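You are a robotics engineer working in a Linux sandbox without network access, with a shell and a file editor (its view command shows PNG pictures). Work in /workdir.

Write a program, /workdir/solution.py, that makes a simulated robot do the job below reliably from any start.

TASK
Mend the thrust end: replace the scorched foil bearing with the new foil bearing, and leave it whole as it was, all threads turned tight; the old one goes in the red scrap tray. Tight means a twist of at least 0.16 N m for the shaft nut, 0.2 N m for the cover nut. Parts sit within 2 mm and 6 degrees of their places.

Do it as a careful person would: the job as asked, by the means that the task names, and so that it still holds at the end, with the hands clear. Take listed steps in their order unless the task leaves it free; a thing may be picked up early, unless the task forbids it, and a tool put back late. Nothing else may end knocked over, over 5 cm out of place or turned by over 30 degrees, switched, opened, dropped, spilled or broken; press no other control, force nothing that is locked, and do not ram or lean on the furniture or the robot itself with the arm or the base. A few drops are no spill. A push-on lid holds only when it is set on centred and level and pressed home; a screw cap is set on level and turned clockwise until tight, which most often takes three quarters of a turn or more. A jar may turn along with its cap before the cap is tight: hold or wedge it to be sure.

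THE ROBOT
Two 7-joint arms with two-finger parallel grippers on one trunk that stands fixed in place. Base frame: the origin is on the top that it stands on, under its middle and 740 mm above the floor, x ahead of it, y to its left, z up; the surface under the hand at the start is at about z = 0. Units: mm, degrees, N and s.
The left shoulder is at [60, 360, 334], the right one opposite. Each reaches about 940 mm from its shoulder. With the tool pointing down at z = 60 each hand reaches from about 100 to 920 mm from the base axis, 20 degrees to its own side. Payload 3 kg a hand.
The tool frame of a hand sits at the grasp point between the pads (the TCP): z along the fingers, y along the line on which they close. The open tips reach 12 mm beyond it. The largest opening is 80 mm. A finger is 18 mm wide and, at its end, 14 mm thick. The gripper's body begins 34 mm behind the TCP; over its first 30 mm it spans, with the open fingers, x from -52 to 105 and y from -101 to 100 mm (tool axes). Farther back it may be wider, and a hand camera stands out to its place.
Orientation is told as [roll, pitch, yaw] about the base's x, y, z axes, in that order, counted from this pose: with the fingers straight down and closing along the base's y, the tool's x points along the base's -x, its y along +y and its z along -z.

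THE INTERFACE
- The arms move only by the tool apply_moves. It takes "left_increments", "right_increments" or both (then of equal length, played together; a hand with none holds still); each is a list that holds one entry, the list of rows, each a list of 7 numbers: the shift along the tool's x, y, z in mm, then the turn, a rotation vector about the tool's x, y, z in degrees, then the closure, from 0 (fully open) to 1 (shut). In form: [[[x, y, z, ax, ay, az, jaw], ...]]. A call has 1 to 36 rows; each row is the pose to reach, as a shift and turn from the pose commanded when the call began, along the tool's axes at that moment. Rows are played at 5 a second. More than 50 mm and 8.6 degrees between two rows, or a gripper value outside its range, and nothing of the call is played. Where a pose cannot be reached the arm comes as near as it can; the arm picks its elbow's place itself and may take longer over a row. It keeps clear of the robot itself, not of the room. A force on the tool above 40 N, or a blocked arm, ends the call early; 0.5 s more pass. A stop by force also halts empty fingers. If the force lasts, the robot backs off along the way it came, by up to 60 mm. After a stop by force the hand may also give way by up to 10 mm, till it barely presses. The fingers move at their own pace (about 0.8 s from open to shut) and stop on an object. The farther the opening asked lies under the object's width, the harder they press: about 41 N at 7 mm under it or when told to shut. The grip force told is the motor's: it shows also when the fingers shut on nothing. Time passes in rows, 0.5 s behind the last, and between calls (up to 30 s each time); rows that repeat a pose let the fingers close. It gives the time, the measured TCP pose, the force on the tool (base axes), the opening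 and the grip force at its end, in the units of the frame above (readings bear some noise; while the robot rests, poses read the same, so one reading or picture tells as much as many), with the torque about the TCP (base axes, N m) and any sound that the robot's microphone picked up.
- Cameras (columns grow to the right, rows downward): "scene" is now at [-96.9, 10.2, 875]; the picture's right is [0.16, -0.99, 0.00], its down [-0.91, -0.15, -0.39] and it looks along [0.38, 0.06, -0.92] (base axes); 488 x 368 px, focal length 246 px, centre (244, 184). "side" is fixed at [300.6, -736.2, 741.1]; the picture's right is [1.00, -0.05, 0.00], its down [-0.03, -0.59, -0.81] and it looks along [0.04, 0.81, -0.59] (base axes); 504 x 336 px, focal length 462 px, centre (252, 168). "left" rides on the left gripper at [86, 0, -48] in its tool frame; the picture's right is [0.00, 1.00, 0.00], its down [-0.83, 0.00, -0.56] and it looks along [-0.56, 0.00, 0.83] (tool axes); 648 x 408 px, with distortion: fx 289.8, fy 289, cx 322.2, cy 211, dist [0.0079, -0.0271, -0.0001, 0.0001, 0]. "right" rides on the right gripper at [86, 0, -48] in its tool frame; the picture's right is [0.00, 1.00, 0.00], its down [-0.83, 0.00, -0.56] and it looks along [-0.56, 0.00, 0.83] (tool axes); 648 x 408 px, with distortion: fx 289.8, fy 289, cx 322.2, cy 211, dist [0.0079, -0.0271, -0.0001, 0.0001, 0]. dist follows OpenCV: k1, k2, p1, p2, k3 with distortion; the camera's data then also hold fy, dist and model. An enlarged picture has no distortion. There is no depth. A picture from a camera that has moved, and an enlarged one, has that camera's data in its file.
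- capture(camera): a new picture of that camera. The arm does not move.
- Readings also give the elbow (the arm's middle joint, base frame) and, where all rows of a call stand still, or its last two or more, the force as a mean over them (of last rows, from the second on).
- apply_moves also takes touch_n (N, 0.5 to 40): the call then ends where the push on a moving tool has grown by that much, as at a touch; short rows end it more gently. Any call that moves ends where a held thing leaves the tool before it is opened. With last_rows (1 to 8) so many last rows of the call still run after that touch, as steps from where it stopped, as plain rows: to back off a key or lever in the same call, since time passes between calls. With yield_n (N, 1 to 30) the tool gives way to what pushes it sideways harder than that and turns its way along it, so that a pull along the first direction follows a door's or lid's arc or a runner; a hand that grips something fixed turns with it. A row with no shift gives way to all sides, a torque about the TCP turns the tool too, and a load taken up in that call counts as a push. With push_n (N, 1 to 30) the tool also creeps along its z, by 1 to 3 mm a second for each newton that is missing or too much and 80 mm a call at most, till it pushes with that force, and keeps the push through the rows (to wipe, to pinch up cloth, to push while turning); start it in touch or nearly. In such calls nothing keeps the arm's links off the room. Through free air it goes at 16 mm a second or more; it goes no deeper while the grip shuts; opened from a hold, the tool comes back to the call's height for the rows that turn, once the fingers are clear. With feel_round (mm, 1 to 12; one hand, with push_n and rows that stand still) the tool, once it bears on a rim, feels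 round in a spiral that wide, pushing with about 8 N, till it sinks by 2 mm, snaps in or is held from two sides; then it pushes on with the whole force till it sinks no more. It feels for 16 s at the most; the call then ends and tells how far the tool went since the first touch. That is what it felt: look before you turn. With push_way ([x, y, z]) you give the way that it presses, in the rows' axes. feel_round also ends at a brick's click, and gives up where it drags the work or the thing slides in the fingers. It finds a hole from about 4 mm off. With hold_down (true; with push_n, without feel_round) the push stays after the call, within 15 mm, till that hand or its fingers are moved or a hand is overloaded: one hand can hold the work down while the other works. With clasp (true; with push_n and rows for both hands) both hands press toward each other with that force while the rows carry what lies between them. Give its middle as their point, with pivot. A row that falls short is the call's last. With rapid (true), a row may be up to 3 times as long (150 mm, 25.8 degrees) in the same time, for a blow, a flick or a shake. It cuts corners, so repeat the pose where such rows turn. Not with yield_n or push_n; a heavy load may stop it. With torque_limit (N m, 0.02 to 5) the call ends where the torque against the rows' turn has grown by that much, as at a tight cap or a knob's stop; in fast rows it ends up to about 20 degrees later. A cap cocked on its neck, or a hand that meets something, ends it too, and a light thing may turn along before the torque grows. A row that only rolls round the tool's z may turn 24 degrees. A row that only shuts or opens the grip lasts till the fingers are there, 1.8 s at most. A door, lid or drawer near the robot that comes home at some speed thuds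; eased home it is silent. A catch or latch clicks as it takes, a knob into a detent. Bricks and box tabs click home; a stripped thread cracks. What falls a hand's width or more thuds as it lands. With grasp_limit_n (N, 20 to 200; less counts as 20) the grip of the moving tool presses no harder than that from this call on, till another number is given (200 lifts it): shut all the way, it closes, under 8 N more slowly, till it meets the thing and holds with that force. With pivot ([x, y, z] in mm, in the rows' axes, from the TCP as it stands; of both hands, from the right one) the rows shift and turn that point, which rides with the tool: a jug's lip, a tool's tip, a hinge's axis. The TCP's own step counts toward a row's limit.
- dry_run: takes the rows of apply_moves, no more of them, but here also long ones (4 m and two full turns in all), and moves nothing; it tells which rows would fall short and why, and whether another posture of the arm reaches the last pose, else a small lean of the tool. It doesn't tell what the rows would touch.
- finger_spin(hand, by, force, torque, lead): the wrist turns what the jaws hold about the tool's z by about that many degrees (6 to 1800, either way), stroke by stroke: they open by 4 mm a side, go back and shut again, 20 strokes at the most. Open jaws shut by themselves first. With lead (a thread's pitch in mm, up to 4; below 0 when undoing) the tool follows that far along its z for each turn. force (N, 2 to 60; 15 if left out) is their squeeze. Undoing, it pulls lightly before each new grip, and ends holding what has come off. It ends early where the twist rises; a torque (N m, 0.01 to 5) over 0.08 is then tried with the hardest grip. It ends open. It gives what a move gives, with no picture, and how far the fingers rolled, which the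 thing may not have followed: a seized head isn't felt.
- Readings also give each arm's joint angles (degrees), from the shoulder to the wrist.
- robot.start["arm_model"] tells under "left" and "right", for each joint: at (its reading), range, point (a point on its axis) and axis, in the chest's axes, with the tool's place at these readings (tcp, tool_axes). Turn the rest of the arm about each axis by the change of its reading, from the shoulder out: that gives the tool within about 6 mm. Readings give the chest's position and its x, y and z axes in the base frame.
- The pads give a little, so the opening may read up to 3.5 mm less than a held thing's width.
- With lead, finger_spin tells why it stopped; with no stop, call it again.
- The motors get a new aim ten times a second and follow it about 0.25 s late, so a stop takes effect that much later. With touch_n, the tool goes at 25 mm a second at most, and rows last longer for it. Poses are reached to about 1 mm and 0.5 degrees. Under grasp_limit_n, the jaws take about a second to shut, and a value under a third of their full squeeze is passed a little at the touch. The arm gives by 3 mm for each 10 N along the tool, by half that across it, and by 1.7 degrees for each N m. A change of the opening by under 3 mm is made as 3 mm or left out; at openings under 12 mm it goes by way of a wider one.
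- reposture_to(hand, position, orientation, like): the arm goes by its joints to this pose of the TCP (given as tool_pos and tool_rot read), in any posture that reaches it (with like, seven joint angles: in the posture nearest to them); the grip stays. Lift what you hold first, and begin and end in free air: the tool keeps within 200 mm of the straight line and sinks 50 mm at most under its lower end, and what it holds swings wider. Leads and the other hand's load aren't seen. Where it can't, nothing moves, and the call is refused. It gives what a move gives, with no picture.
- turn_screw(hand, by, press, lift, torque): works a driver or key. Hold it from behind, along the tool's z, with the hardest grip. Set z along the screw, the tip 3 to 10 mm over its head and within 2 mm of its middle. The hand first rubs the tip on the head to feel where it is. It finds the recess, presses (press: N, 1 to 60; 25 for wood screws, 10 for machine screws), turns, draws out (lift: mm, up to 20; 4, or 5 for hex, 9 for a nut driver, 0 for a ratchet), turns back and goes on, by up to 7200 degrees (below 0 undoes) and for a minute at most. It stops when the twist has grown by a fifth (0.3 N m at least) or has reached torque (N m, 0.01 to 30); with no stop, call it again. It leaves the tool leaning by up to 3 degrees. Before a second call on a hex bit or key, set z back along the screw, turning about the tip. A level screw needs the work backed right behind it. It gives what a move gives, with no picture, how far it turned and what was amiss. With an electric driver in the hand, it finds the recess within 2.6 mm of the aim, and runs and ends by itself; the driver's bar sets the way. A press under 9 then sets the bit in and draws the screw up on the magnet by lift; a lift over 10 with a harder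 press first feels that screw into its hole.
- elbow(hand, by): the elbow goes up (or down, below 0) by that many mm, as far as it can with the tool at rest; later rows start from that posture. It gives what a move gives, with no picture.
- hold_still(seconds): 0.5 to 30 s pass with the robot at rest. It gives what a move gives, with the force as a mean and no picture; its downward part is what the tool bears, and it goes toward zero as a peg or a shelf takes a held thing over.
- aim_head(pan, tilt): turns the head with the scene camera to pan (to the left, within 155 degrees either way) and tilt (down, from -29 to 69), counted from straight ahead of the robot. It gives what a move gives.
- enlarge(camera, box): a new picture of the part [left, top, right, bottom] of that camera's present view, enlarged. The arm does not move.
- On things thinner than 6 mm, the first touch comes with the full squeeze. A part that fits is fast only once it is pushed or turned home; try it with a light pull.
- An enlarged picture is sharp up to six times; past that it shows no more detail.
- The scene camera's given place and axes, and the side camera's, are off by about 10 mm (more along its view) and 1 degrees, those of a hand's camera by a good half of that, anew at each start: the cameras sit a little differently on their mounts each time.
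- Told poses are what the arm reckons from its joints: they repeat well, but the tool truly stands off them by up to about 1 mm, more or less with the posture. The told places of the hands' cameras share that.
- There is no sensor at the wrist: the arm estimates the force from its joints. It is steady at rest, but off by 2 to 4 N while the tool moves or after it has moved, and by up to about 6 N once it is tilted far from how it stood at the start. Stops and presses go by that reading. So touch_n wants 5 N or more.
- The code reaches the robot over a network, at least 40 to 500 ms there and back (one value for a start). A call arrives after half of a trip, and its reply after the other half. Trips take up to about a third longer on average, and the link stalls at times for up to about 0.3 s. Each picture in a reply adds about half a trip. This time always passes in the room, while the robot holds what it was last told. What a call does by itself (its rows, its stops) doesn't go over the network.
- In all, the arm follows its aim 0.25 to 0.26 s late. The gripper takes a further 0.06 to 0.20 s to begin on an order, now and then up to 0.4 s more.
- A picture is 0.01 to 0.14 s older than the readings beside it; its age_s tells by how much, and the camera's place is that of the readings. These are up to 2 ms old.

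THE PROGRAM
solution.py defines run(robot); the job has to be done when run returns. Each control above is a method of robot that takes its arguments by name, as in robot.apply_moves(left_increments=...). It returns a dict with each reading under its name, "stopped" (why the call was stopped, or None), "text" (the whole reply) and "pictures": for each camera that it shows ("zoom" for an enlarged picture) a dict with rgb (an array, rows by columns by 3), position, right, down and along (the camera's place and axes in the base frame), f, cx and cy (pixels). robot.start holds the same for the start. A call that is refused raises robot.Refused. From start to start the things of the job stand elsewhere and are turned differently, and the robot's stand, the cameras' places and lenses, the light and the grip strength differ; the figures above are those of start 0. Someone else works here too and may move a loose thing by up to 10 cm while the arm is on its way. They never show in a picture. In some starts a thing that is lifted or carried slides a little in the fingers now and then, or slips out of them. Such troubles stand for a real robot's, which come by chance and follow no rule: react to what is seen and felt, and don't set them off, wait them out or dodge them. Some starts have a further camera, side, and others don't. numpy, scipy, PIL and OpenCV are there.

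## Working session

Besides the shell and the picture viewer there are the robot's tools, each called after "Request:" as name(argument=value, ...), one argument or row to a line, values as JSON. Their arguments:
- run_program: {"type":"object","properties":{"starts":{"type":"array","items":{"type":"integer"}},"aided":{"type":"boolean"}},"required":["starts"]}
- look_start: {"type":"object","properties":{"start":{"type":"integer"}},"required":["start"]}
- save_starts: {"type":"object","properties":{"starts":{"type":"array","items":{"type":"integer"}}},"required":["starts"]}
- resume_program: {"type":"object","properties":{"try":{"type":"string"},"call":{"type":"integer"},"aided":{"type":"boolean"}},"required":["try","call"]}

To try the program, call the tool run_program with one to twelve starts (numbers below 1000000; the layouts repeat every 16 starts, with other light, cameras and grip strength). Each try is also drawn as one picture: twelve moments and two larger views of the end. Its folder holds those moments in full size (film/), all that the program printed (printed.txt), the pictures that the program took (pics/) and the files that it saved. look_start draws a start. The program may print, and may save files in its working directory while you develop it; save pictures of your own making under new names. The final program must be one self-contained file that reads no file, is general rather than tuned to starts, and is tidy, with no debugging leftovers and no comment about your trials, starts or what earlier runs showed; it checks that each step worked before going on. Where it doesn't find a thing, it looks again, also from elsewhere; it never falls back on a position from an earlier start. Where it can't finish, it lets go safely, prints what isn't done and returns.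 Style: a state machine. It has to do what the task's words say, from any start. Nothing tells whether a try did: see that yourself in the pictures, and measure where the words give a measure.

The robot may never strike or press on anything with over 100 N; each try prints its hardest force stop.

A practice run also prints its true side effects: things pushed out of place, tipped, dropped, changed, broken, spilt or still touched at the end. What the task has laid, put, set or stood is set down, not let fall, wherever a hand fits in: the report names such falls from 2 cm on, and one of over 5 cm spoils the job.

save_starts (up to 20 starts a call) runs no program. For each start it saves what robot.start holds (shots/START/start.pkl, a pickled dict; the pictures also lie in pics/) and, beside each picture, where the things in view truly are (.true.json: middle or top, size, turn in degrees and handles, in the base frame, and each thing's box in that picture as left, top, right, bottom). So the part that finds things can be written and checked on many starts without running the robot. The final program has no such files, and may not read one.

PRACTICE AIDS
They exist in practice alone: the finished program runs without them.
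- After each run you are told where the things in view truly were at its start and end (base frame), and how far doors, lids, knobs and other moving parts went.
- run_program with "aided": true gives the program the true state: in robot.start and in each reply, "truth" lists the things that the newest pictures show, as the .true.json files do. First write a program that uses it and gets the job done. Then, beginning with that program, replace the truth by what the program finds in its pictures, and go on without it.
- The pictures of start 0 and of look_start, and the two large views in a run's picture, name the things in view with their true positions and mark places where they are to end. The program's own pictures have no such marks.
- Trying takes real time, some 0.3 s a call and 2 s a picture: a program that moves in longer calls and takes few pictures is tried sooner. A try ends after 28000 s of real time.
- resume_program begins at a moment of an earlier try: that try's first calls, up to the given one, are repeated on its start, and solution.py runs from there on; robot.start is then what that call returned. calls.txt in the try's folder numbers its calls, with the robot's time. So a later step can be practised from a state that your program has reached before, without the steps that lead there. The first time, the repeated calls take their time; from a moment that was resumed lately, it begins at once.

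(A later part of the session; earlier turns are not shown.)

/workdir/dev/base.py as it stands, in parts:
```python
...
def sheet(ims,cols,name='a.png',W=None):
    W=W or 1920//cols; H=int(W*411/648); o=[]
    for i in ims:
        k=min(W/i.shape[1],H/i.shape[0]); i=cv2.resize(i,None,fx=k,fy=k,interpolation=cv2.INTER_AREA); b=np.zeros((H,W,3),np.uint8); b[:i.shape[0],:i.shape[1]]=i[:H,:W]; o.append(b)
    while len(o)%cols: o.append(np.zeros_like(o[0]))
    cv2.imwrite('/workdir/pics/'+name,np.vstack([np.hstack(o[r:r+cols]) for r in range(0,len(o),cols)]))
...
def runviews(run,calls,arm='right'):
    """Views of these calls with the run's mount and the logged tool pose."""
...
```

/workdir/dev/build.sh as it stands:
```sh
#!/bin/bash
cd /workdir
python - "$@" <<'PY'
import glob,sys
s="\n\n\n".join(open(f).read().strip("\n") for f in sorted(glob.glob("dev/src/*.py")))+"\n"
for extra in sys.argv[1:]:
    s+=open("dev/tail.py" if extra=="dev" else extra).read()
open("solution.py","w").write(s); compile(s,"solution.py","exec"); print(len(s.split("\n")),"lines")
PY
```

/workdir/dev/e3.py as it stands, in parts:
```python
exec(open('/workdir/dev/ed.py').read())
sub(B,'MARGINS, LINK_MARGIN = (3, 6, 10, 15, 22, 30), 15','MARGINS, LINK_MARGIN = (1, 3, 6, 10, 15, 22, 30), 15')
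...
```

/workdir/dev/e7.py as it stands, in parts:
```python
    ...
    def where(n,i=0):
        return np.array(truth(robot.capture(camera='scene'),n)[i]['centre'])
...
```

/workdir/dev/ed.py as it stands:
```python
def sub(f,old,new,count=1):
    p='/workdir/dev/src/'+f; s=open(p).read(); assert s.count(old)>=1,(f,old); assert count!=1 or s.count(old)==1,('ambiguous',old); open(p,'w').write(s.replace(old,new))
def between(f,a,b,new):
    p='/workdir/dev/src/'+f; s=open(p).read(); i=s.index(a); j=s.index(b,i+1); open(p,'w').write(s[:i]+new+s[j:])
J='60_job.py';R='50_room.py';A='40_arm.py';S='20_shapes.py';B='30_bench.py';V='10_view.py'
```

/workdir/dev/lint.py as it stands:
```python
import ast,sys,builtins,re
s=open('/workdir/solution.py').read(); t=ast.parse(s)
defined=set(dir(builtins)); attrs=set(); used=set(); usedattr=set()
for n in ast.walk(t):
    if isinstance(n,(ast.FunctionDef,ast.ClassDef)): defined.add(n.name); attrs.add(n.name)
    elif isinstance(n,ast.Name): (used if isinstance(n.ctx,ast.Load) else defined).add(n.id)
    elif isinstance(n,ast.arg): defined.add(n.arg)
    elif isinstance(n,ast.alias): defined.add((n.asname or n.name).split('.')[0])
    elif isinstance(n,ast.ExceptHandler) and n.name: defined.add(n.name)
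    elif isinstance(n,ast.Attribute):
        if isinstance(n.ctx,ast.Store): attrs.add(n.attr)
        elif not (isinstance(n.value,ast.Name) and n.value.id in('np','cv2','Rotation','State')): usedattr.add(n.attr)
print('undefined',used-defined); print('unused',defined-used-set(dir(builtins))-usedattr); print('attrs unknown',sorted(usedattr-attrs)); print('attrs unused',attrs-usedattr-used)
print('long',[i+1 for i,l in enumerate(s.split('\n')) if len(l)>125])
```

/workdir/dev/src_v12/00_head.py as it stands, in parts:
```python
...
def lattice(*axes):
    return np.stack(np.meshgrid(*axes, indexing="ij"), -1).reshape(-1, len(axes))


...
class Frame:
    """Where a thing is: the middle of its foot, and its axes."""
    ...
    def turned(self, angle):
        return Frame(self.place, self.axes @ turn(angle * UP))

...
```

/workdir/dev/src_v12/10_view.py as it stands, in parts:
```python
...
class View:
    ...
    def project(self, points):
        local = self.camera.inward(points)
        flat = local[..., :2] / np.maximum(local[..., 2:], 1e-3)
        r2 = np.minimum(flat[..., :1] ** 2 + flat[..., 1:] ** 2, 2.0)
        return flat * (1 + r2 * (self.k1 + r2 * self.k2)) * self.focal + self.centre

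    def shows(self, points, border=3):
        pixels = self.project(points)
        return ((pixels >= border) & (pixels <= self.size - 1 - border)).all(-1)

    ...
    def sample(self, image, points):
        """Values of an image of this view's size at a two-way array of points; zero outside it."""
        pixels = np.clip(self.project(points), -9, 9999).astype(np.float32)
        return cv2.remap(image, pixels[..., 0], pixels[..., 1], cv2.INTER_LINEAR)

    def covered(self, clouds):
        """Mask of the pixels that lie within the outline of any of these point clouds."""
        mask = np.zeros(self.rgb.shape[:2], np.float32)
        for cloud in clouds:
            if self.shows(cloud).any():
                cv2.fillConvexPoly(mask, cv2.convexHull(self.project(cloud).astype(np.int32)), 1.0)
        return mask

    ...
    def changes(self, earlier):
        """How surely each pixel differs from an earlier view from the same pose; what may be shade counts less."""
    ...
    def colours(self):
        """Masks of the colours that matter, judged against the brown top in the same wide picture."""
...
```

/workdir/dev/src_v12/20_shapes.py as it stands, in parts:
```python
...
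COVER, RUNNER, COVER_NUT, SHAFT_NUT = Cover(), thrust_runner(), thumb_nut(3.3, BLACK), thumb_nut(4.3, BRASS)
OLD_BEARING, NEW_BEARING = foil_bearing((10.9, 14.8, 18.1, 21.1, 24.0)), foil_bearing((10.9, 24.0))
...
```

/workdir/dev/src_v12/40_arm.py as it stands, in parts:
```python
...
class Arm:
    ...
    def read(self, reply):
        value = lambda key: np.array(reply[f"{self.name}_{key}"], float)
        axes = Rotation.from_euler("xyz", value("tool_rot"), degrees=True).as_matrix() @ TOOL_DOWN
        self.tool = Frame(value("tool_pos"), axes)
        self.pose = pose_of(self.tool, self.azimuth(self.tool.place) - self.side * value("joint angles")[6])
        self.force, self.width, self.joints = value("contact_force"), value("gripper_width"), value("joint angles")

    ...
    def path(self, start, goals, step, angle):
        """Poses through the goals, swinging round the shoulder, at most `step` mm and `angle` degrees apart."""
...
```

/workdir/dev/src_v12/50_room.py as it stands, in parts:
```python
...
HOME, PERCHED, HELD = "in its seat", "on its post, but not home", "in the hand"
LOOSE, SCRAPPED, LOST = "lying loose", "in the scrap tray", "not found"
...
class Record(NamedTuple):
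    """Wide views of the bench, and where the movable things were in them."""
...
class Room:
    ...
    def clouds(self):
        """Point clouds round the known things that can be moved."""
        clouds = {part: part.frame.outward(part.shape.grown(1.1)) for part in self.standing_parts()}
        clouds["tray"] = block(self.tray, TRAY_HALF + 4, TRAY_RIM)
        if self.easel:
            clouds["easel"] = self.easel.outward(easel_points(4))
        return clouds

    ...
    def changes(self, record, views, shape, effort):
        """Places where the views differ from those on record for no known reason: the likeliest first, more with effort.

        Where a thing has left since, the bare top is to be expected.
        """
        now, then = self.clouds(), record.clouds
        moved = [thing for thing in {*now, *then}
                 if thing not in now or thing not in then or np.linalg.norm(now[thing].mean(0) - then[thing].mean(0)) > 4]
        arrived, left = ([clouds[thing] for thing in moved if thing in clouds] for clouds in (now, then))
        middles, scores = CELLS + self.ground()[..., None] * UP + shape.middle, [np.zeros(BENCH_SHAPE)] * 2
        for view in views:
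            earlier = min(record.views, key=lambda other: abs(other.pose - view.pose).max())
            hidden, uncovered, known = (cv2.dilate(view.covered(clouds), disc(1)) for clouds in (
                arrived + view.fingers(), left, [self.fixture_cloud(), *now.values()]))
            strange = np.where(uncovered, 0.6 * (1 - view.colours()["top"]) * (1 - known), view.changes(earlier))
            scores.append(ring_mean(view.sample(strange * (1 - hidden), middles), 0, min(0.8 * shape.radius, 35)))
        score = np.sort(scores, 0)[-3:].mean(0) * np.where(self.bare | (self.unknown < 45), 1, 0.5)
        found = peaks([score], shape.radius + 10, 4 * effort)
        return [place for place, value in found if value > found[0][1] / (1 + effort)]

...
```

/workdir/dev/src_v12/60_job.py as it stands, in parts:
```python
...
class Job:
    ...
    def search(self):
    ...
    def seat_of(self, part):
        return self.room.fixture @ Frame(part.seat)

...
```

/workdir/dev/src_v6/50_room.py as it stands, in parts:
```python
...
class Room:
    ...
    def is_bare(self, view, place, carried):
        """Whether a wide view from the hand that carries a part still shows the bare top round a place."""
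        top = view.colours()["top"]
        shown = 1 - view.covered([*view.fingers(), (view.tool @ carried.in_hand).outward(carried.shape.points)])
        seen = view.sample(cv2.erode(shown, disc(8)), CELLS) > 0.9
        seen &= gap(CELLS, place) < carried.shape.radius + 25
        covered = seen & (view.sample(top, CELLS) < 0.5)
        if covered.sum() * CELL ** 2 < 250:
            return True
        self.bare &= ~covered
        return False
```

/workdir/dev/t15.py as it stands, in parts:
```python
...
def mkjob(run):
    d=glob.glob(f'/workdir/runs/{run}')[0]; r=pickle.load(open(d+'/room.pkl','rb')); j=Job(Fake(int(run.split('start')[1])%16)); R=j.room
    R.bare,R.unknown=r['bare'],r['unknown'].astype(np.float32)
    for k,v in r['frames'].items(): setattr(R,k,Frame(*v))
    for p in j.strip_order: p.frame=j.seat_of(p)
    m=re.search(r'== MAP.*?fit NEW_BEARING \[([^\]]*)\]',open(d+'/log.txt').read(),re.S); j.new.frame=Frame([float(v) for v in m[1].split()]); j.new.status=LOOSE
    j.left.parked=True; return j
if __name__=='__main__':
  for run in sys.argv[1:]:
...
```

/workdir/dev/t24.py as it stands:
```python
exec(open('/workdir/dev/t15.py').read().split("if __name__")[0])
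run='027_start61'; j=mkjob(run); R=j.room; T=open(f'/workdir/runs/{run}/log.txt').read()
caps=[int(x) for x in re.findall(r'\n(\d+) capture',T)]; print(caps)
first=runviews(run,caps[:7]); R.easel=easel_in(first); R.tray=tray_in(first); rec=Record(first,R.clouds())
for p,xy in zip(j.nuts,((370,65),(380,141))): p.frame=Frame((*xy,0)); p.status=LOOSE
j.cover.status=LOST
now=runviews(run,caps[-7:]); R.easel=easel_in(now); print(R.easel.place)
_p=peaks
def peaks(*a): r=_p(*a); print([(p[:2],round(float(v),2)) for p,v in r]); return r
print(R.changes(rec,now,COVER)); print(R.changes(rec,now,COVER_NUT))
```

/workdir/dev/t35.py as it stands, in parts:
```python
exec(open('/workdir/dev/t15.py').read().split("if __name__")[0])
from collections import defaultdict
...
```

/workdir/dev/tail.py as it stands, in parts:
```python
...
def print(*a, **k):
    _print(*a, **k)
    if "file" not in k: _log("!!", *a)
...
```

View /workdir/pics/a.png

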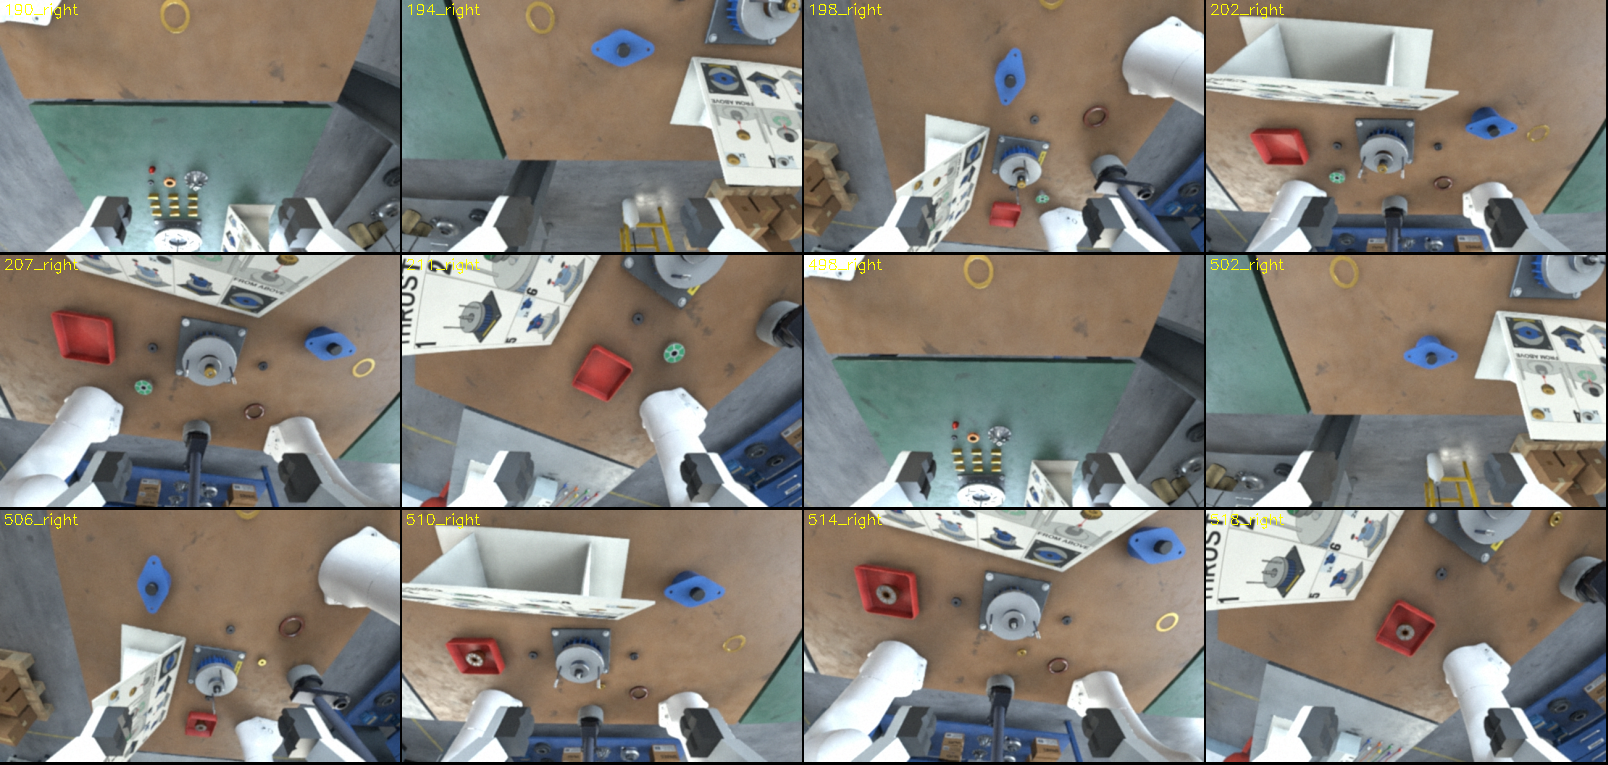

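```bash
cd /workdir; sed -n 311,331p runs/036_start10/log.txt | grep -E "fit|truth|==" | cut -c1-170; sed -n 331,373p runs/036_start10/log.txt | grep -E "truth" | cut -c1-170 | head -3; sed -n 445,480p runs/036_start10/log.txt | grep -E "fit|truth|==|GRASP|!!" | cut -c1-170; sed -n 572,700p runs/036_start10/log.txt | grep -E "peaks|EXAM|examine|LIES"
```

```text
== STOW cover t 311.1 real 307
      truth thrust cover [400.0, -260.0, 89.0] [48.0, 129.0] yaw -90.0 tilt 0
      truth cover nut [301.0, -141.0, 8.0] [0.0, 15.0] yaw -42.0 tilt 0
      truth cover nut [301.0, 171.0, 8.0] [0.0, 15.0] yaw 83.0 tilt 0
      truth thrust cover [400.0, -260.0, 40.0] [0.0, 80.0] yaw -90.0 tilt 0
      truth cover nut [301.0, -141.0, 8.0] [0.0, 15.0] yaw -42.0 tilt 0
      truth cover nut [301.0, 171.0, 8.0] [0.0, 15.0] yaw 83.0 tilt 0
      fit COVER [ 400.07 -259.86    0.  ] yaw 90.0 tilt 0.0 score 0.49 moved [0.27 0.97 0.  ] g1 0.2s span [10, 10, 0, 0, 0, 10]
== RECORD shaft nut t 330.1 real 326
      truth shaft nut [310.0, 20.0, 112.0] [104.0, 119.0] yaw -90.0 tilt 0
      truth shaft nut [310.0, 20.0, 112.0] [104.0, 119.0] yaw -90.0 tilt 0
      truth shaft nut [310.0, 20.0, 112.0] [104.0, 119.0] yaw -90.0 tilt 0
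      truth thrust cover [400.0, -260.0, 40.0] [0.0, 80.0] yaw -90.0 tilt 0
      truth cover nut [301.0, -141.0, 8.0] [0.0, 15.0] yaw -42.0 tilt 0
      truth cover nut [301.0, 171.0, 8.0] [0.0, 15.0] yaw 83.0 tilt 0
      fit COVER [ 400.05 -259.81    0.  ] yaw 90.1 tilt 0.0 score 0.49 moved [-0.02  0.05  0.  ] g1 0.2s span [14, 14, 0, 0, 0, 10]
      truth thrust cover [400.0, -260.0, 40.0] [0.0, 80.0] yaw -90.0 tilt 0
      truth cover nut [301.0, -141.0, 8.0] [0.0, 15.0] yaw -42.0 tilt 0
      truth cover nut [301.0, 171.0, 8.0] [0.0, 15.0] yaw 83.0 tilt 0
      fit COVER [ 399.96 -260.1     0.  ] yaw 90.1 tilt 0.0 score 0.48 moved [-0.09 -0.29  0.  ] g1 0.1s span [4, 4, 0, 0, 0, 4]
      truth thrust cover [520.0, -243.0, 40.0] [0.0, 80.0] yaw -90.0 tilt 0
      truth cover nut [301.0, -141.0, 8.0] [0.0, 15.0] yaw -42.0 tilt 0
      truth cover nut [301.0, 171.0, 8.0] [0.0, 15.0] yaw 83.0 tilt 0
      fit COVER [ 520.44 -242.69    0.  ] yaw 90.1 tilt 0.0 score 0.48 moved [ 0.18 -0.07  0.  ] g1 0.2s span [10, 10, 0, 0, 0, 10]
!! SHIFTED [ 400.07 -259.86    0.  ] -> [ 520.44 -242.69    0.  ] target [ 540. -240.    0.] yaw 90
== LIFT_OFF runner t 506.2 real 483
   examine [ 400.07 -259.86   40.  ]
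   EXAM cover 0.07 false [ 436.75 -255.09   34.86] 88
   examine [310.31  20.15  70.  ]
   EXAM cover 0.18 false [334.87  26.2   93.19] 126
      peaks (518,-248)=1.00 (505,-172)=0.50 (410,-162)=0.60
   examine [ 517.5 -247.5    0. ]
   EXAM cover 0.46 true [ 520.33 -242.82   40.  ] 0
LIES cover(520,-243,40)t0
```

```bash
cd /workdir; cat > dev/t37.py <<'EOF'
exec(open('/workdir/dev/t15.py').read().split("if __name__")[0])
run='036_start10'; j=mkjob(run); R=j.room
then=runviews(run,[156,160,164,168,172,176,180]); now=runviews(run,[446,450,454,458,462,466,470])
for p,xy in zip(j.nuts,((301,-141),(301,171))): p.frame=Frame((*xy,0)); p.status=LOOSE
j.cover.frame=Frame((400,-260,0)).turned(90); j.cover.status=LOOSE
rec=Record(then,R.clouds())
j.cover.frame=Frame((520.3,-242.8,0)).turned(90); j.shaft_nut.status=LOST
j.old.frame=Frame((299,340,4)); j.old.status=SCRAPPED; j.new.frame=j.seat_of(j.new); j.new.status=HOME
_p=peaks
def peaks(*a): r=_p(*a); print([(p[:2],round(float(v),2)) for p,v in r]); return r
R.changes(rec,now,SHAFT_NUT,1)
ims=[]
for a,b in list(zip(then,now))[1:5]:
    for v,extra in ((a,None),(b,None),(b,b.changes(a))):
        im=v.rgb[:,:,::-1].copy() if extra is None else np.dstack([(extra*255).astype(np.uint8)]*3)
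        cs,_=cv2.findContours(v.covered([rec.clouds[j.cover]]).astype(np.uint8),0,1); cv2.drawContours(im,cs,-1,(0,255,0),1)
        cv2.circle(im,tuple(int(c) for c in v.project(np.array([402,-195,7.]))),8,(0,0,255),1); ims.append(im)
sheet(ims,3,W=560)
EOF
python3 dev/t37.py; sed -n 331,373p runs/036_start10/log.txt | cut -c1-150 | head -24
```

```text
[(array([ 402.5, -195. ]), 0.99), (array([ 422.5, -207.5]), 0.92), (array([ 397.5, -172.5]), 0.88), (array([ 380., -200.]), 0.75)]
== RECORD shaft nut t 330.1 real 326
153 dry r 17 ok
154 t=336.8 r n=27  p [399.5, -519.9, 399.6] [0.2, 0.3, -89.8] F [1.1, -0.2, -0.2] Tz -0.19 w 42.0 g 0.1  q [-44, -35, 16, 140, 10, 73, 56]
      err [-0.3 -0.1 -0.5 -0.   0.1 -0.1] aim [-0.08 -0.02 -0.12 -0.    0.03 -0.02]
155 t=338.3 r n=2  p [399.5, -519.9, 399.5] [0.2, 0.3, -89.8] F [1.1, -0.2, -0.1] Tz -0.19 w 80.0 g 0.0  q [-44, -35, 16, 141, 10, 73, 56]
156 capture {'camera': 'right'}
157 dry r 10 ok
158 t=342.6 r n=16  p [419.9, -301.1, 419.8] [0.0, 0.1, -0.3] F [0.3, -1.0, -0.1] Tz -0.05 w 80.0 g 0.1  q [-13, -37, 18, 139, 11, 77, -1]
      err [-0.2 -0.6  0.  -0.1  0.1 -0. ] aim [-0.05 -0.15  0.   -0.03  0.03 -0.  ]
159 t=343.7 r n=2  p [419.9, -301.1, 419.8] [0.0, 0.1, -0.3] F [0.2, -1.0, -0.1] Tz -0.05 w 80.0 g 0.0  q [-13, -37, 18, 139, 11, 77, -1]
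160 capture {'camera': 'right'}
      truth shaft nut [310.0, 20.0, 112.0] [104.0, 119.0] yaw -90.0 tilt 0
161 dry r 11 ok
162 t=348.4 r n=18  p [419.6, -300.8, 419.4] [0.2, 0.1, 100.0] F [0.6, -0.6, 1.4] Tz -0.18 w 80.0 g 0.0  q [10, -35, 0, 139, 0, 76, -90]
      err [-0.3  -0.6  -0.3  -0.   -0.02  0.1 ] aim [-0.07 -0.15 -0.07 -0.   -0.    0.02]
163 t=349.5 r n=2  p [419.6, -300.8, 419.4] [0.2, 0.1, 100.0] F [0.6, -0.7, 1.4] Tz -0.18 w 80.0 g 0.1  q [10, -35, 0, 139, 0, 76, -90]
164 capture {'camera': 'right'}
      truth shaft nut [310.0, 20.0, 112.0] [104.0, 119.0] yaw -90.0 tilt 0
165 dry r 11 ok
166 t=353.6 r n=15  p [560.4, -40.4, 399.9] [0.1, 0.4, -179.9] F [0.1, -1.3, -0.1] Tz -0.26 w 80.0 g 0.0  q [27, 6, 6, 101, -1, 73, -147]
      err [ 0.  -0.3 -0.1 -0.   0.  -0.2] aim [ 0.   -0.08 -0.02 -0.    0.   -0.05]
167 t=354.7 r n=2  p [560.4, -40.4, 400.0] [0.1, 0.4, -179.9] F [0.2, -1.4, -0.1] Tz -0.25 w 80.0 g 0.1  q [27, 6, 6, 101, -1, 73, -147]
168 capture {'camera': 'right'}
      truth shaft nut [310.0, 20.0, 112.0] [104.0, 119.0] yaw -90.0 tilt 0
```

View /workdir/pics/a.png

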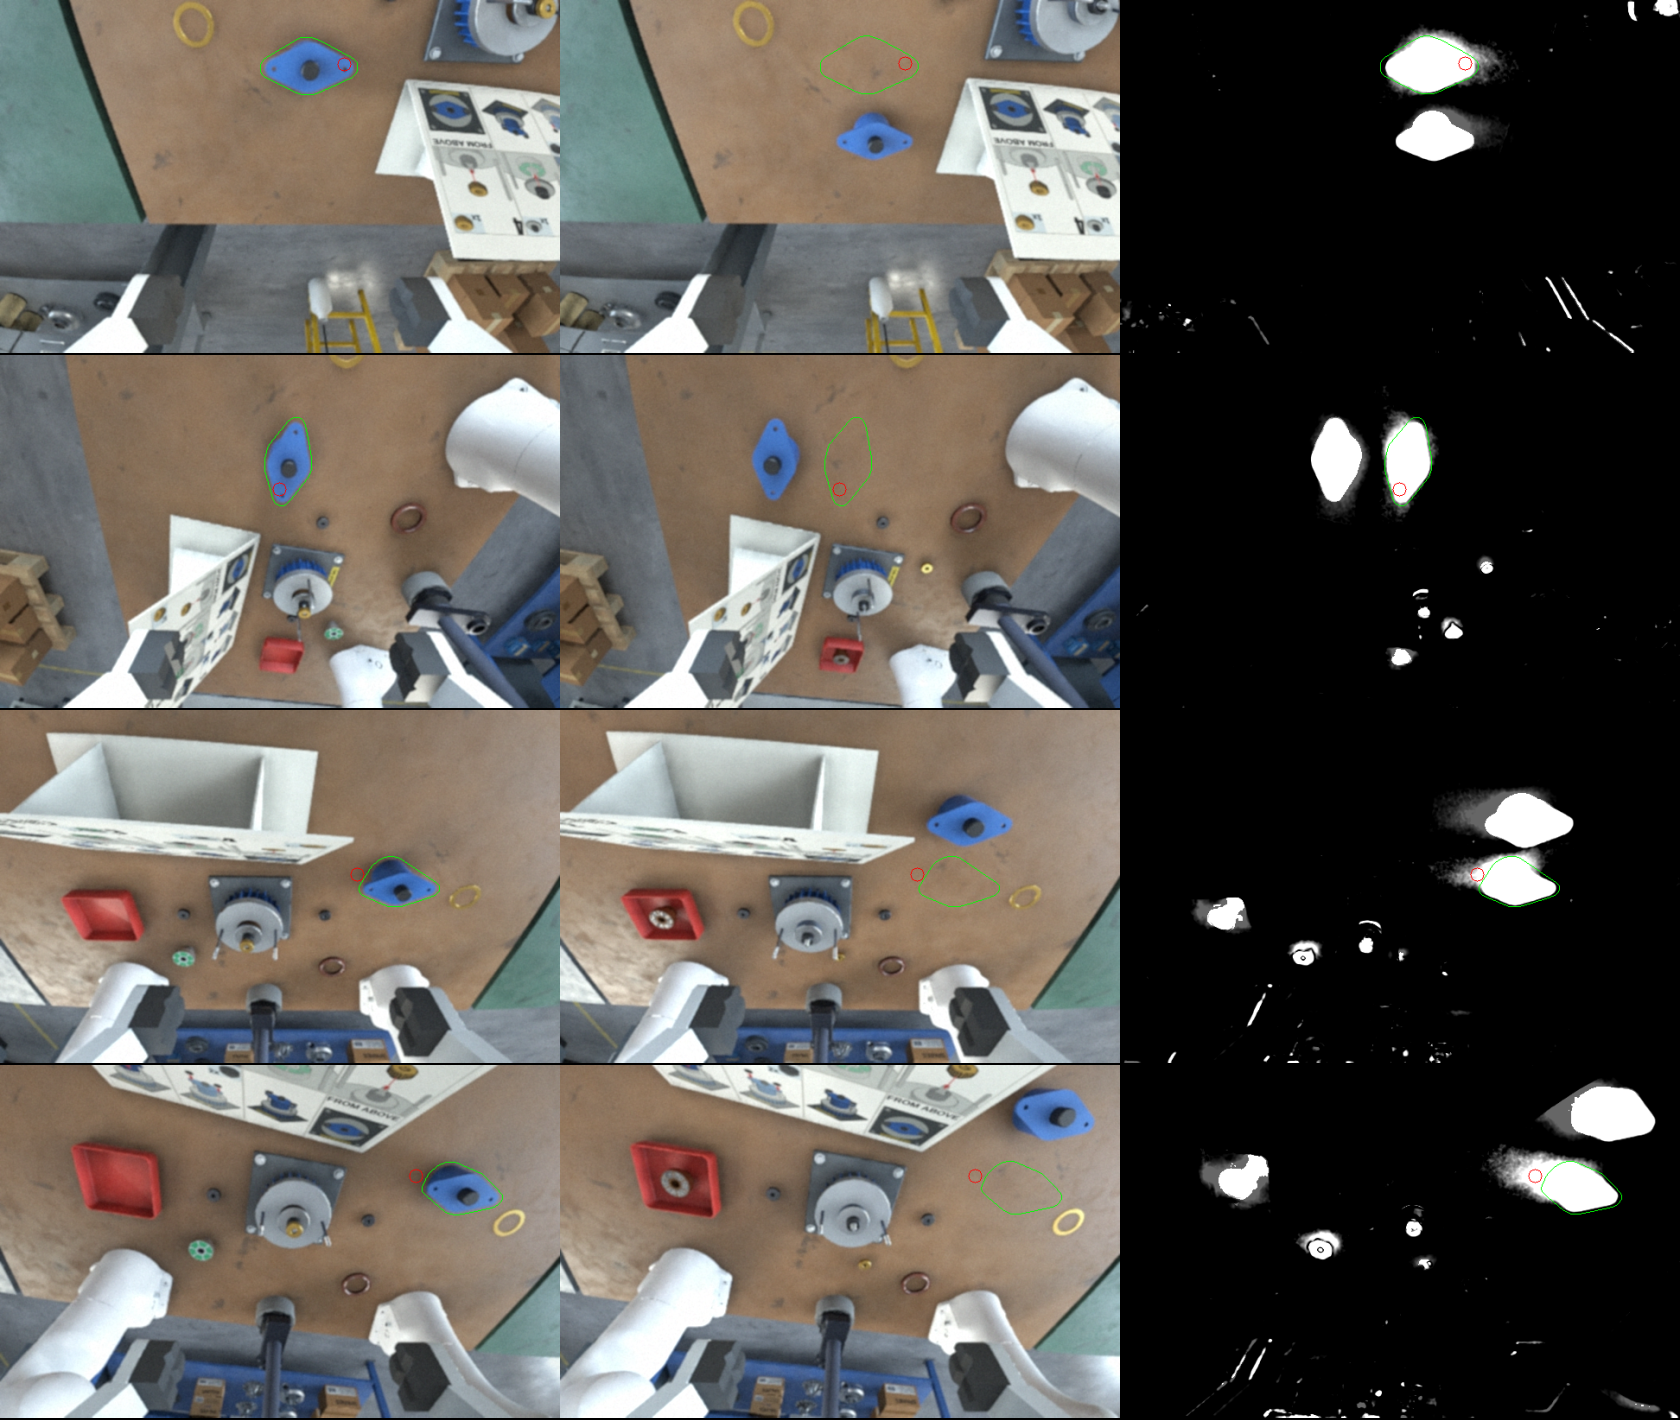

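```bash
cd /workdir; cat > /tmp/edit2.py <<'EOF'
exec(open('/workdir/dev/ed.py').read())
sub(R,'''        Where a thing has left since, the bare top is to be expected.
''','''        Where a thing has left since, the bare top is to be expected, and its shadow has left with it.
''')
sub(R,'''            strange = np.where(uncovered, 0.6 * (1 - view.colours()["top"]) * (1 - known), view.changes(earlier))
''','''            top = view.colours()["top"]
            strange = np.where(uncovered, 0.6 * (1 - top) * (1 - known), view.changes(earlier) * (1 - 0.7 * top))
''')
EOF
python3 /tmp/edit2.py; python3 dev/t37.py; python3 dev/t24.py
cat > dev/t38.py <<'EOF'
# share of each found part that the wide search views take for bare top
exec(open('/workdir/dev/t15.py').read().split("if __name__")[0])
from collections import defaultdict
res=defaultdict(list); SH=dict(COVER_NUT=COVER_NUT,SHAFT_NUT=SHAFT_NUT,OLD_BEARING=OLD_BEARING,NEW_BEARING=NEW_BEARING,RUNNER=RUNNER,COVER=COVER)
for d in sorted(glob.glob('/workdir/runs/029_*')+glob.glob('/workdir/runs/027_*')+glob.glob('/workdir/runs/03[23456]_start*')):
    run=os.path.basename(d); T=open(d+'/log.txt').read()
    if not os.path.exists(d+'/room.pkl'): continue
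    for blk in T.split('== SEARCH')[1:]:
        blk=blk.split('\n==')[0]; caps=[int(x) for x in re.findall(r'\n(\d+) capture',blk)]; g=re.search(r'LIES \w+\((.*?)\)t(\d+)(P?)',blk); nm=re.findall(r'fit (\w+)',blk)
        if len(caps)<5 or not g or g[3] or not nm: continue
        mid=np.array(eval(g[1]),float); s=SH[nm[0]]
        try: vs=runviews(run,caps[:7])
        except Exception: continue
        pts=(lattice(*[np.linspace(-1,1,7)]*2,[0])*min(.6*s.radius,25)+mid)[None]
        vals=sorted(float(v.sample(v.colours()['top'],pts).mean()) for v in vs if v.shows(mid,15))
        res[nm[0]].append(round(float(np.mean(vals[:3])),2))
for k,v in res.items(): print(k,len(v),sorted(v)[-8:])
EOF
python3 dev/t38.py
```

```text
[(array([167.5, -40. ]), 0.9), (array([330., 305.]), 0.8), (array([335. , 327.5]), 0.48), (array([307.5, 300. ]), 0.47)]
[4, 7, 10, 13, 16, 19, 22, 103, 107, 111, 115, 119, 123, 127, 171, 210, 214, 218, 222, 226, 230, 234, 258, 262, 266, 270, 274, 278, 282, 306, 310, 314, 318, 322, 326, 330, 354, 358, 362, 366, 370, 374, 378, 402, 406, 410, 414, 418, 422, 426, 450, 454, 458, 462, 466, 470, 474, 498, 502, 506, 510, 514, 518, 522]
[ 657.5 -169.5   -0. ]
COVER 30 [0.0, 0.0, 0.0, 0.0, 0.0, 0.0, 0.0, 0.01]
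NEW_BEARING 15 [0.0, 0.0, 0.0, 0.0, 0.0, 0.0, 0.0, 0.0]
RUNNER 17 [0.0, 0.0, 0.0, 0.0, 0.0, 0.0, 0.0, 0.01]
COVER_NUT 20 [0.0, 0.0, 0.0, 0.0, 0.0, 0.0, 0.0, 0.0]
SHAFT_NUT 13 [0.0, 0.0, 0.0, 0.0, 0.0, 0.0, 0.0, 0.0]
OLD_BEARING 4 [0.0, 0.0, 0.0, 0.01]Traceback (most recent call last):
  File "/workdir/dev/t24.py", line 10, in <module>
    print(R.changes(rec,now,COVER)); print(R.changes(rec,now,COVER_NUT))
          ~~~~~~~~~^^^^^^^^^^^^^^^
TypeError: Room.changes() missing 1 required positional argument: 'effort'
```

```bash
cd /workdir; rm -rf dev/src_v13; cp -r dev/src dev/src_v13; dev/build.sh; python3 dev/lint.py | grep -E "undefined|long"; grep -nE "truth|open\(|pickle|_log|development" solution.py; tail -5 solution.py; md5sum solution.py
```

```text
1833 lines
undefined set()
long []
            self.see_loose(part, 10)


def run(robot):
    Job(robot).run()
5ad4fb94ef83a657147870ef9ddf48ec  solution.py
```

Request:
run_program(
  starts=[131,132,133,134,135,136,137,138,139,140,141,142],
)

```text
start 131: the program ran to its end; ended at 1020 s after 480 calls; force stops 0; side effects: none; picture: runs/037_start131/film.png
truly, at the start (base frame, mm): new foil bearing middle [248.0, 129.0, 15.0], turned 146.0 degrees; thrust cover middle [260.0, -30.0, 110.0], turned -90.0 degrees; cover nut middle [260.0, 23.0, 135.0], turned -90.0 degrees; cover nut middle [260.0, -83.0, 135.0], turned -90.0 degrees; thrust scrap top [250.0, 290.0, 4.0], turned -90.0 degrees; leaflet middle [527.0, 80.0, 133.0], turned -105.0 degrees
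truly, at the end (base frame, mm): new foil bearing middle [260.0, -30.0, 69.0], turned 138.0 degrees; thrust cover middle [260.0, -30.0, 110.0], turned -90.0 degrees; cover nut middle [260.0, 23.0, 136.0], turned 128.0 degrees; cover nut middle [260.0, -83.0, 135.0], turned -14.0 degrees; scorched foil bearing middle [248.0, 291.0, 19.0], turned 0.0 degrees; thrust scrap top [250.0, 290.0, 4.0], turned -90.0 degrees; leaflet middle [527.0, 80.0, 133.0], turned -105.0 degrees; size fifty lip seal middle [75.0, -230.0, 5.0], turned -79.0 degrees; red scrap tray middle [250.0, 290.0, 18.0], turned -90.0 degrees
the shaft nut holds 0.16 N m
the right cover nut holds 0.2 N m
the left cover nut holds 0.2 N m
The bearing is replaced and the thrust end is whole.

start 132: the program ran to its end; ended at 1145 s after 570 calls; force stops 0; side effects: none; picture: runs/037_start132/film.png
truly, at the start (base frame, mm): new foil bearing middle [150.0, 51.0, 15.0], turned -27.0 degrees; thrust cover middle [310.0, 20.0, 110.0], turned -90.0 degrees; cover nut middle [310.0, 73.0, 135.0], turned -90.0 degrees; cover nut middle [310.0, -33.0, 135.0], turned -90.0 degrees; thrust scrap top [325.0, 202.0, 4.0], turned 55.0 degrees; leaflet middle [541.0, 5.0, 133.0], turned -86.0 degrees
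truly, at the end (base frame, mm): new foil bearing middle [310.0, 20.0, 69.0], turned -81.0 degrees; thrust cover middle [311.0, 20.0, 110.0], turned -90.0 degrees; cover nut middle [310.0, 73.0, 136.0], turned -31.0 degrees; cover nut middle [310.0, -33.0, 135.0], turned -44.0 degrees; scorched foil bearing middle [326.0, 201.0, 19.0], turned -40.0 degrees; thrust scrap top [325.0, 202.0, 4.0], turned 55.0 degrees; leaflet middle [541.0, 5.0, 133.0], turned -86.0 degrees; red scrap tray middle [325.0, 202.0, 18.0], turned 55.0 degrees; size fifty lip seal middle [125.0, -180.0, 5.0], turned -79.0 degrees
fetch (new bearing): it is not where it was
the shaft nut holds 0.16 N m
the right cover nut holds 0.2 N m
the left cover nut holds 0.2 N m
The bearing is replaced and the thrust end is whole.

start 133: the program ran to its end; ended at 1057 s after 497 calls; force stops 0; side effects: none; picture: runs/037_start133/film.png
truly, at the start (base frame, mm): new foil bearing middle [233.0, 168.0, 15.0], turned -86.0 degrees; thrust cover middle [310.0, 20.0, 110.0], turned -90.0 degrees; cover nut middle [310.0, 73.0, 135.0], turned -90.0 degrees; cover nut middle [310.0, -33.0, 135.0], turned -90.0 degrees; thrust scrap top [300.0, 340.0, 4.0], turned -90.0 degrees; leaflet middle [520.0, -71.0, 133.0], turned -96.0 degrees
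truly, at the end (base frame, mm): new foil bearing middle [310.0, 20.0, 69.0], turned -108.0 degrees; thrust cover middle [310.0, 20.0, 110.0], turned -90.0 degrees; cover nut middle [310.0, 73.0, 136.0], turned 71.0 degrees; cover nut middle [310.0, -33.0, 135.0], turned -142.0 degrees; scorched foil bearing middle [301.0, 340.0, 19.0], turned -13.0 degrees; thrust scrap top [300.0, 340.0, 4.0], turned -90.0 degrees; leaflet middle [520.0, -71.0, 133.0], turned -96.0 degrees; size fifty lip seal middle [125.0, -180.0, 5.0], turned -79.0 degrees; red scrap tray middle [300.0, 340.0, 18.0], turned -90.0 degrees
the shaft nut holds 0.16 N m
the right cover nut holds 0.2 N m
the left cover nut holds 0.2 N m
The bearing is replaced and the thrust end is whole.

start 134: the program ran to its end; ended at 1212 s after 547 calls; force stops 0; side effects: none; picture: runs/037_start134/film.png
truly, at the start (base frame, mm): new foil bearing middle [120.0, 21.0, 15.0], turned 111.0 degrees; thrust cover middle [260.0, -30.0, 110.0], turned -90.0 degrees; cover nut middle [260.0, 23.0, 135.0], turned -90.0 degrees; cover nut middle [260.0, -83.0, 135.0], turned -90.0 degrees; thrust scrap top [250.0, 290.0, 4.0], turned -90.0 degrees; leaflet middle [484.0, -113.0, 133.0], turned -102.0 degrees
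truly, at the end (base frame, mm): new foil bearing middle [260.0, -30.0, 69.0], turned 85.0 degrees; thrust cover middle [261.0, -30.0, 110.0], turned -90.0 degrees; cover nut middle [260.0, 23.0, 136.0], turned 26.0 degrees; cover nut middle [260.0, -83.0, 135.0], turned 25.0 degrees; scorched foil bearing middle [249.0, 289.0, 19.0], turned -62.0 degrees; thrust scrap top [250.0, 290.0, 4.0], turned -90.0 degrees; leaflet middle [484.0, -113.0, 133.0], turned -102.0 degrees; size fifty lip seal middle [75.0, -230.0, 5.0], turned -79.0 degrees; red scrap tray middle [250.0, 290.0, 18.0], turned -90.0 degrees
the shaft nut holds 0.16 N m
fetch (right cover nut): the fingers shut to 0 mm
the right cover nut holds 0.2 N m
the left cover nut holds 0.2 N m
The bearing is replaced and the thrust end is whole.

start 135: the program ran to its end; ended at 1365 s after 592 calls; force stops 0; side effects: none; picture: runs/037_start135/film.png
truly, at the start (base frame, mm): new foil bearing middle [123.0, 151.0, 15.0], turned 60.0 degrees; thrust cover middle [260.0, -30.0, 110.0], turned -90.0 degrees; cover nut middle [260.0, 23.0, 135.0], turned -90.0 degrees; cover nut middle [260.0, -83.0, 135.0], turned -90.0 degrees; thrust scrap top [250.0, 290.0, 4.0], turned -90.0 degrees; leaflet middle [494.0, -35.0, 133.0], turned -102.0 degrees; red scrap tray middle [250.0, 290.0, 18.0], turned -90.0 degrees
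truly, at the end (base frame, mm): new foil bearing middle [260.0, -30.0, 69.0], turned -7.0 degrees; thrust cover middle [260.0, -30.0, 110.0], turned -90.0 degrees; cover nut middle [260.0, 23.0, 136.0], turned -80.0 degrees; cover nut middle [260.0, -83.0, 135.0], turned -153.0 degrees; scorched foil bearing middle [250.0, 288.0, 19.0], turned 1.0 degrees; thrust scrap top [250.0, 290.0, 4.0], turned -90.0 degrees; leaflet middle [494.0, -35.0, 133.0], turned -102.0 degrees; size fifty lip seal middle [75.0, -230.0, 5.0], turned -79.0 degrees; red scrap tray middle [250.0, 290.0, 18.0], turned -90.0 degrees
the shaft nut holds 0.16 N m
the right cover nut holds 0.2 N m
the left cover nut holds 0.2 N m
The bearing is replaced and the thrust end is whole.

start 136: the program ran to its end; ended at 1149 s after 510 calls; force stops 1, the hardest at 40 N; side effects: none; picture: runs/037_start136/film.png
truly, at the start (base frame, mm): new foil bearing middle [255.0, -188.0, 15.0], turned 33.0 degrees; thrust cover middle [260.0, -30.0, 110.0], turned -90.0 degrees; cover nut middle [260.0, 23.0, 135.0], turned -90.0 degrees; cover nut middle [260.0, -83.0, 135.0], turned -90.0 degrees; thrust scrap top [250.0, 290.0, 4.0], turned -90.0 degrees; leaflet middle [561.0, -31.0, 133.0], turned -86.0 degrees
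truly, at the end (base frame, mm): new foil bearing middle [260.0, -30.0, 69.0], turned -2.0 degrees; thrust cover middle [261.0, -30.0, 110.0], turned -90.0 degrees; cover nut middle [260.0, 23.0, 136.0], turned 29.0 degrees; cover nut middle [260.0, -83.0, 135.0], turned -40.0 degrees; scorched foil bearing middle [251.0, 290.0, 19.0], turned 0.0 degrees; thrust scrap top [250.0, 290.0, 4.0], turned -90.0 degrees; leaflet middle [561.0, -31.0, 133.0], turned -86.0 degrees; size fifty lip seal middle [75.0, -230.0, 5.0], turned -79.0 degrees; red scrap tray middle [250.0, 290.0, 18.0], turned -90.0 degrees
the shaft nut holds 0.16 N m
the right cover nut holds 0.2 N m
the left cover nut holds 0.2 N m
The bearing is replaced and the thrust end is whole.

start 137: the program ran to its end; ended at 1122 s after 501 calls; force stops 0; side effects: none; picture: runs/037_start137/film.png
truly, at the start (base frame, mm): new foil bearing middle [223.0, 107.0, 15.0], turned -119.0 degrees; thrust cover middle [310.0, -30.0, 110.0], turned -90.0 degrees; cover nut middle [310.0, 23.0, 135.0], turned -90.0 degrees; cover nut middle [310.0, -83.0, 135.0], turned -90.0 degrees; thrust scrap top [346.0, 134.0, 4.0], turned 102.0 degrees; leaflet middle [614.0, -18.0, 133.0], turned -95.0 degrees; red scrap tray middle [346.0, 134.0, 18.0], turned 102.0 degrees
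truly, at the end (base frame, mm): new foil bearing middle [310.0, -30.0, 69.0], turned -144.0 degrees; thrust cover middle [310.0, -30.0, 110.0], turned -90.0 degrees; cover nut middle [310.0, 23.0, 136.0], turned 30.0 degrees; cover nut middle [310.0, -83.0, 135.0], turned 77.0 degrees; scorched foil bearing middle [348.0, 134.0, 19.0], turned -90.0 degrees; thrust scrap top [346.0, 134.0, 4.0], turned 102.0 degrees; red scrap tray middle [346.0, 134.0, 18.0], turned 102.0 degrees; leaflet middle [614.0, -18.0, 133.0], turned -95.0 degrees; size fifty lip seal middle [125.0, -230.0, 5.0], turned -79.0 degrees
the shaft nut holds 0.16 N m
the right cover nut holds 0.2 N m
the left cover nut holds 0.2 N m
The bearing is replaced and the thrust end is whole.

start 138: the program ran to its end; ended at 1450 s after 698 calls; force stops 0; side effects: none; picture: runs/037_start138/film.png
truly, at the start (base frame, mm): new foil bearing middle [178.0, 190.0, 15.0], turned -164.0 degrees; thrust cover middle [310.0, 20.0, 110.0], turned -90.0 degrees; cover nut middle [310.0, 73.0, 135.0], turned -90.0 degrees; cover nut middle [310.0, -33.0, 135.0], turned -90.0 degrees; thrust scrap top [300.0, 340.0, 4.0], turned -90.0 degrees; leaflet middle [535.0, 120.0, 133.0], turned -94.0 degrees
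truly, at the end (base frame, mm): new foil bearing middle [310.0, 20.0, 69.0], turned 169.0 degrees; thrust cover middle [310.0, 20.0, 110.0], turned -90.0 degrees; cover nut middle [310.0, 73.0, 136.0], turned 24.0 degrees; cover nut middle [310.0, -33.0, 135.0], turned 71.0 degrees; scorched foil bearing middle [300.0, 339.0, 19.0], turned 0.0 degrees; thrust scrap top [300.0, 340.0, 4.0], turned -90.0 degrees; leaflet middle [535.0, 120.0, 133.0], turned -94.0 degrees; size fifty lip seal middle [125.0, -180.0, 5.0], turned -79.0 degrees; red scrap tray middle [300.0, 340.0, 18.0], turned -90.0 degrees
stow (right cover nut): the held thing left the tool
stow (cover): the held thing left the tool
fetch (new bearing): out of reach
fetch (runner): the held thing left the tool
the shaft nut holds 0.16 N m
the right cover nut holds 0.2 N m
the left cover nut holds 0.2 N m
The bearing is replaced and the thrust end is whole.

start 139: the program ran to its end; ended at 1091 s after 487 calls; force stops 0; side effects: none; picture: runs/037_start139/film.png
truly, at the start (base frame, mm): new foil bearing middle [154.0, 126.0, 15.0], turned 170.0 degrees; thrust cover middle [310.0, 120.0, 110.0], turned -90.0 degrees; cover nut middle [310.0, 173.0, 135.0], turned -90.0 degrees; cover nut middle [310.0, 67.0, 135.0], turned -90.0 degrees; thrust scrap top [300.0, 440.0, 4.0], turned -90.0 degrees; leaflet middle [585.0, 173.0, 133.0], turned -100.0 degrees; red scrap tray middle [300.0, 440.0, 18.0], turned -90.0 degrees
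truly, at the end (base frame, mm): new foil bearing middle [309.0, 120.0, 69.0], turned 158.0 degrees; thrust cover middle [310.0, 120.0, 110.0], turned -90.0 degrees; cover nut middle [310.0, 173.0, 136.0], turned -2.0 degrees; cover nut middle [310.0, 67.0, 135.0], turned 9.0 degrees; scorched foil bearing middle [294.0, 450.0, 19.0], turned -113.0 degrees; thrust scrap top [300.0, 440.0, 4.0], turned -90.0 degrees; leaflet middle [585.0, 173.0, 133.0], turned -100.0 degrees; size fifty lip seal middle [125.0, -80.0, 5.0], turned -79.0 degrees; red scrap tray middle [300.0, 440.0, 18.0], turned -90.0 degrees
the shaft nut holds 0.16 N m
the right cover nut holds 0.2 N m
the left cover nut holds 0.2 N m
The bearing is replaced and the thrust end is whole.

start 140: the program ran to its end; ended at 1114 s after 544 calls; force stops 0; side effects: none; picture: runs/037_start140/film.png
truly, at the start (base frame, mm): new foil bearing middle [308.0, 138.0, 15.0], turned 103.0 degrees; thrust cover middle [260.0, -30.0, 110.0], turned -90.0 degrees; cover nut middle [260.0, 23.0, 135.0], turned -90.0 degrees; cover nut middle [260.0, -83.0, 135.0], turned -90.0 degrees; thrust scrap top [171.0, 156.0, 4.0], turned 53.0 degrees; leaflet middle [527.0, -144.0, 133.0], turned -99.0 degrees
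truly, at the end (base frame, mm): new foil bearing middle [260.0, -30.0, 69.0], turned 58.0 degrees; thrust cover middle [261.0, -30.0, 110.0], turned -90.0 degrees; cover nut middle [260.0, 23.0, 136.0], turned 52.0 degrees; cover nut middle [260.0, -83.0, 135.0], turned -80.0 degrees; scorched foil bearing middle [156.0, 156.0, 19.0], turned 42.0 degrees; thrust scrap top [171.0, 156.0, 4.0], turned 53.0 degrees; leaflet middle [527.0, -144.0, 133.0], turned -99.0 degrees; red scrap tray middle [171.0, 156.0, 18.0], turned 53.0 degrees; size fifty lip seal middle [75.0, -230.0, 5.0], turned -79.0 degrees
fetch (new bearing): it is not where it was
the shaft nut holds 0.16 N m
the right cover nut holds 0.2 N m
the left cover nut holds 0.2 N m
The bearing is replaced and the thrust end is whole.

start 141: the program ran to its end; ended at 1692 s after 776 calls; force stops 1, the hardest at 61 N; side effects: none; picture: runs/037_start141/film.png
truly, at the start (base frame, mm): new foil bearing middle [298.0, 170.0, 15.0], turned -23.0 degrees; thrust cover middle [260.0, -30.0, 110.0], turned -90.0 degrees; cover nut middle [260.0, 23.0, 135.0], turned -90.0 degrees; cover nut middle [260.0, -83.0, 135.0], turned -90.0 degrees; thrust scrap top [133.0, 194.0, 4.0], turned 42.0 degrees; leaflet middle [568.0, -164.0, 133.0], turned -80.0 degrees
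truly, at the end (base frame, mm): new foil bearing middle [260.0, -29.0, 69.0], turned -56.0 degrees; thrust cover middle [260.0, -31.0, 110.0], turned -90.0 degrees; cover nut middle [260.0, 23.0, 136.0], turned 1.0 degrees; cover nut middle [260.0, -83.0, 136.0], turned -70.0 degrees; scorched foil bearing middle [130.0, 198.0, 19.0], turned -62.0 degrees; thrust scrap top [133.0, 194.0, 4.0], turned 42.0 degrees; red scrap tray middle [133.0, 194.0, 18.0], turned 42.0 degrees; leaflet middle [568.0, -164.0, 133.0], turned -80.0 degrees; size fifty lip seal middle [75.0, -230.0, 5.0], turned -79.0 degrees
fetch (shaft nut): it is not where it was
the shaft nut holds 0.16 N m
seat (cover): the held thing left the tool
seat (right cover nut): the held thing left the tool
fetch (right cover nut): out of reach
fetch (right cover nut): out of reach
fetch (right cover nut): out of reach
the right cover nut holds 0.2 N m
the left cover nut holds 0.2 N m
The bearing is replaced and the thrust end is whole.

start 142: the program ran to its end; ended at 1327 s after 581 calls; force stops 0; side effects: none; picture: runs/037_start142/film.png
truly, at the start (base frame, mm): new foil bearing middle [282.0, -89.0, 15.0], turned -100.0 degrees; thrust cover middle [310.0, 20.0, 110.0], turned -90.0 degrees; cover nut middle [310.0, 73.0, 135.0], turned -90.0 degrees; cover nut middle [310.0, -33.0, 135.0], turned -90.0 degrees; thrust scrap top [254.0, 215.0, 4.0], turned -97.0 degrees; leaflet middle [569.0, -44.0, 133.0], turned -80.0 degrees; red scrap tray middle [254.0, 215.0, 18.0], turned -97.0 degrees
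truly, at the end (base frame, mm): new foil bearing middle [310.0, 20.0, 69.0], turned -74.0 degrees; thrust cover middle [311.0, 20.0, 110.0], turned -90.0 degrees; cover nut middle [310.0, 73.0, 136.0], turned -35.0 degrees; cover nut middle [310.0, -33.0, 135.0], turned -125.0 degrees; scorched foil bearing middle [255.0, 214.0, 19.0], turned 0.0 degrees; thrust scrap top [254.0, 215.0, 4.0], turned -97.0 degrees; leaflet middle [569.0, -44.0, 133.0], turned -80.0 degrees; red scrap tray middle [254.0, 215.0, 18.0], turned -97.0 degrees; size fifty lip seal middle [125.0, -180.0, 5.0], turned -79.0 degrees
the shaft nut holds 0.16 N m
the right cover nut holds 0.2 N m
the left cover nut holds 0.2 N m
The bearing is replaced and the thrust end is whole.
```

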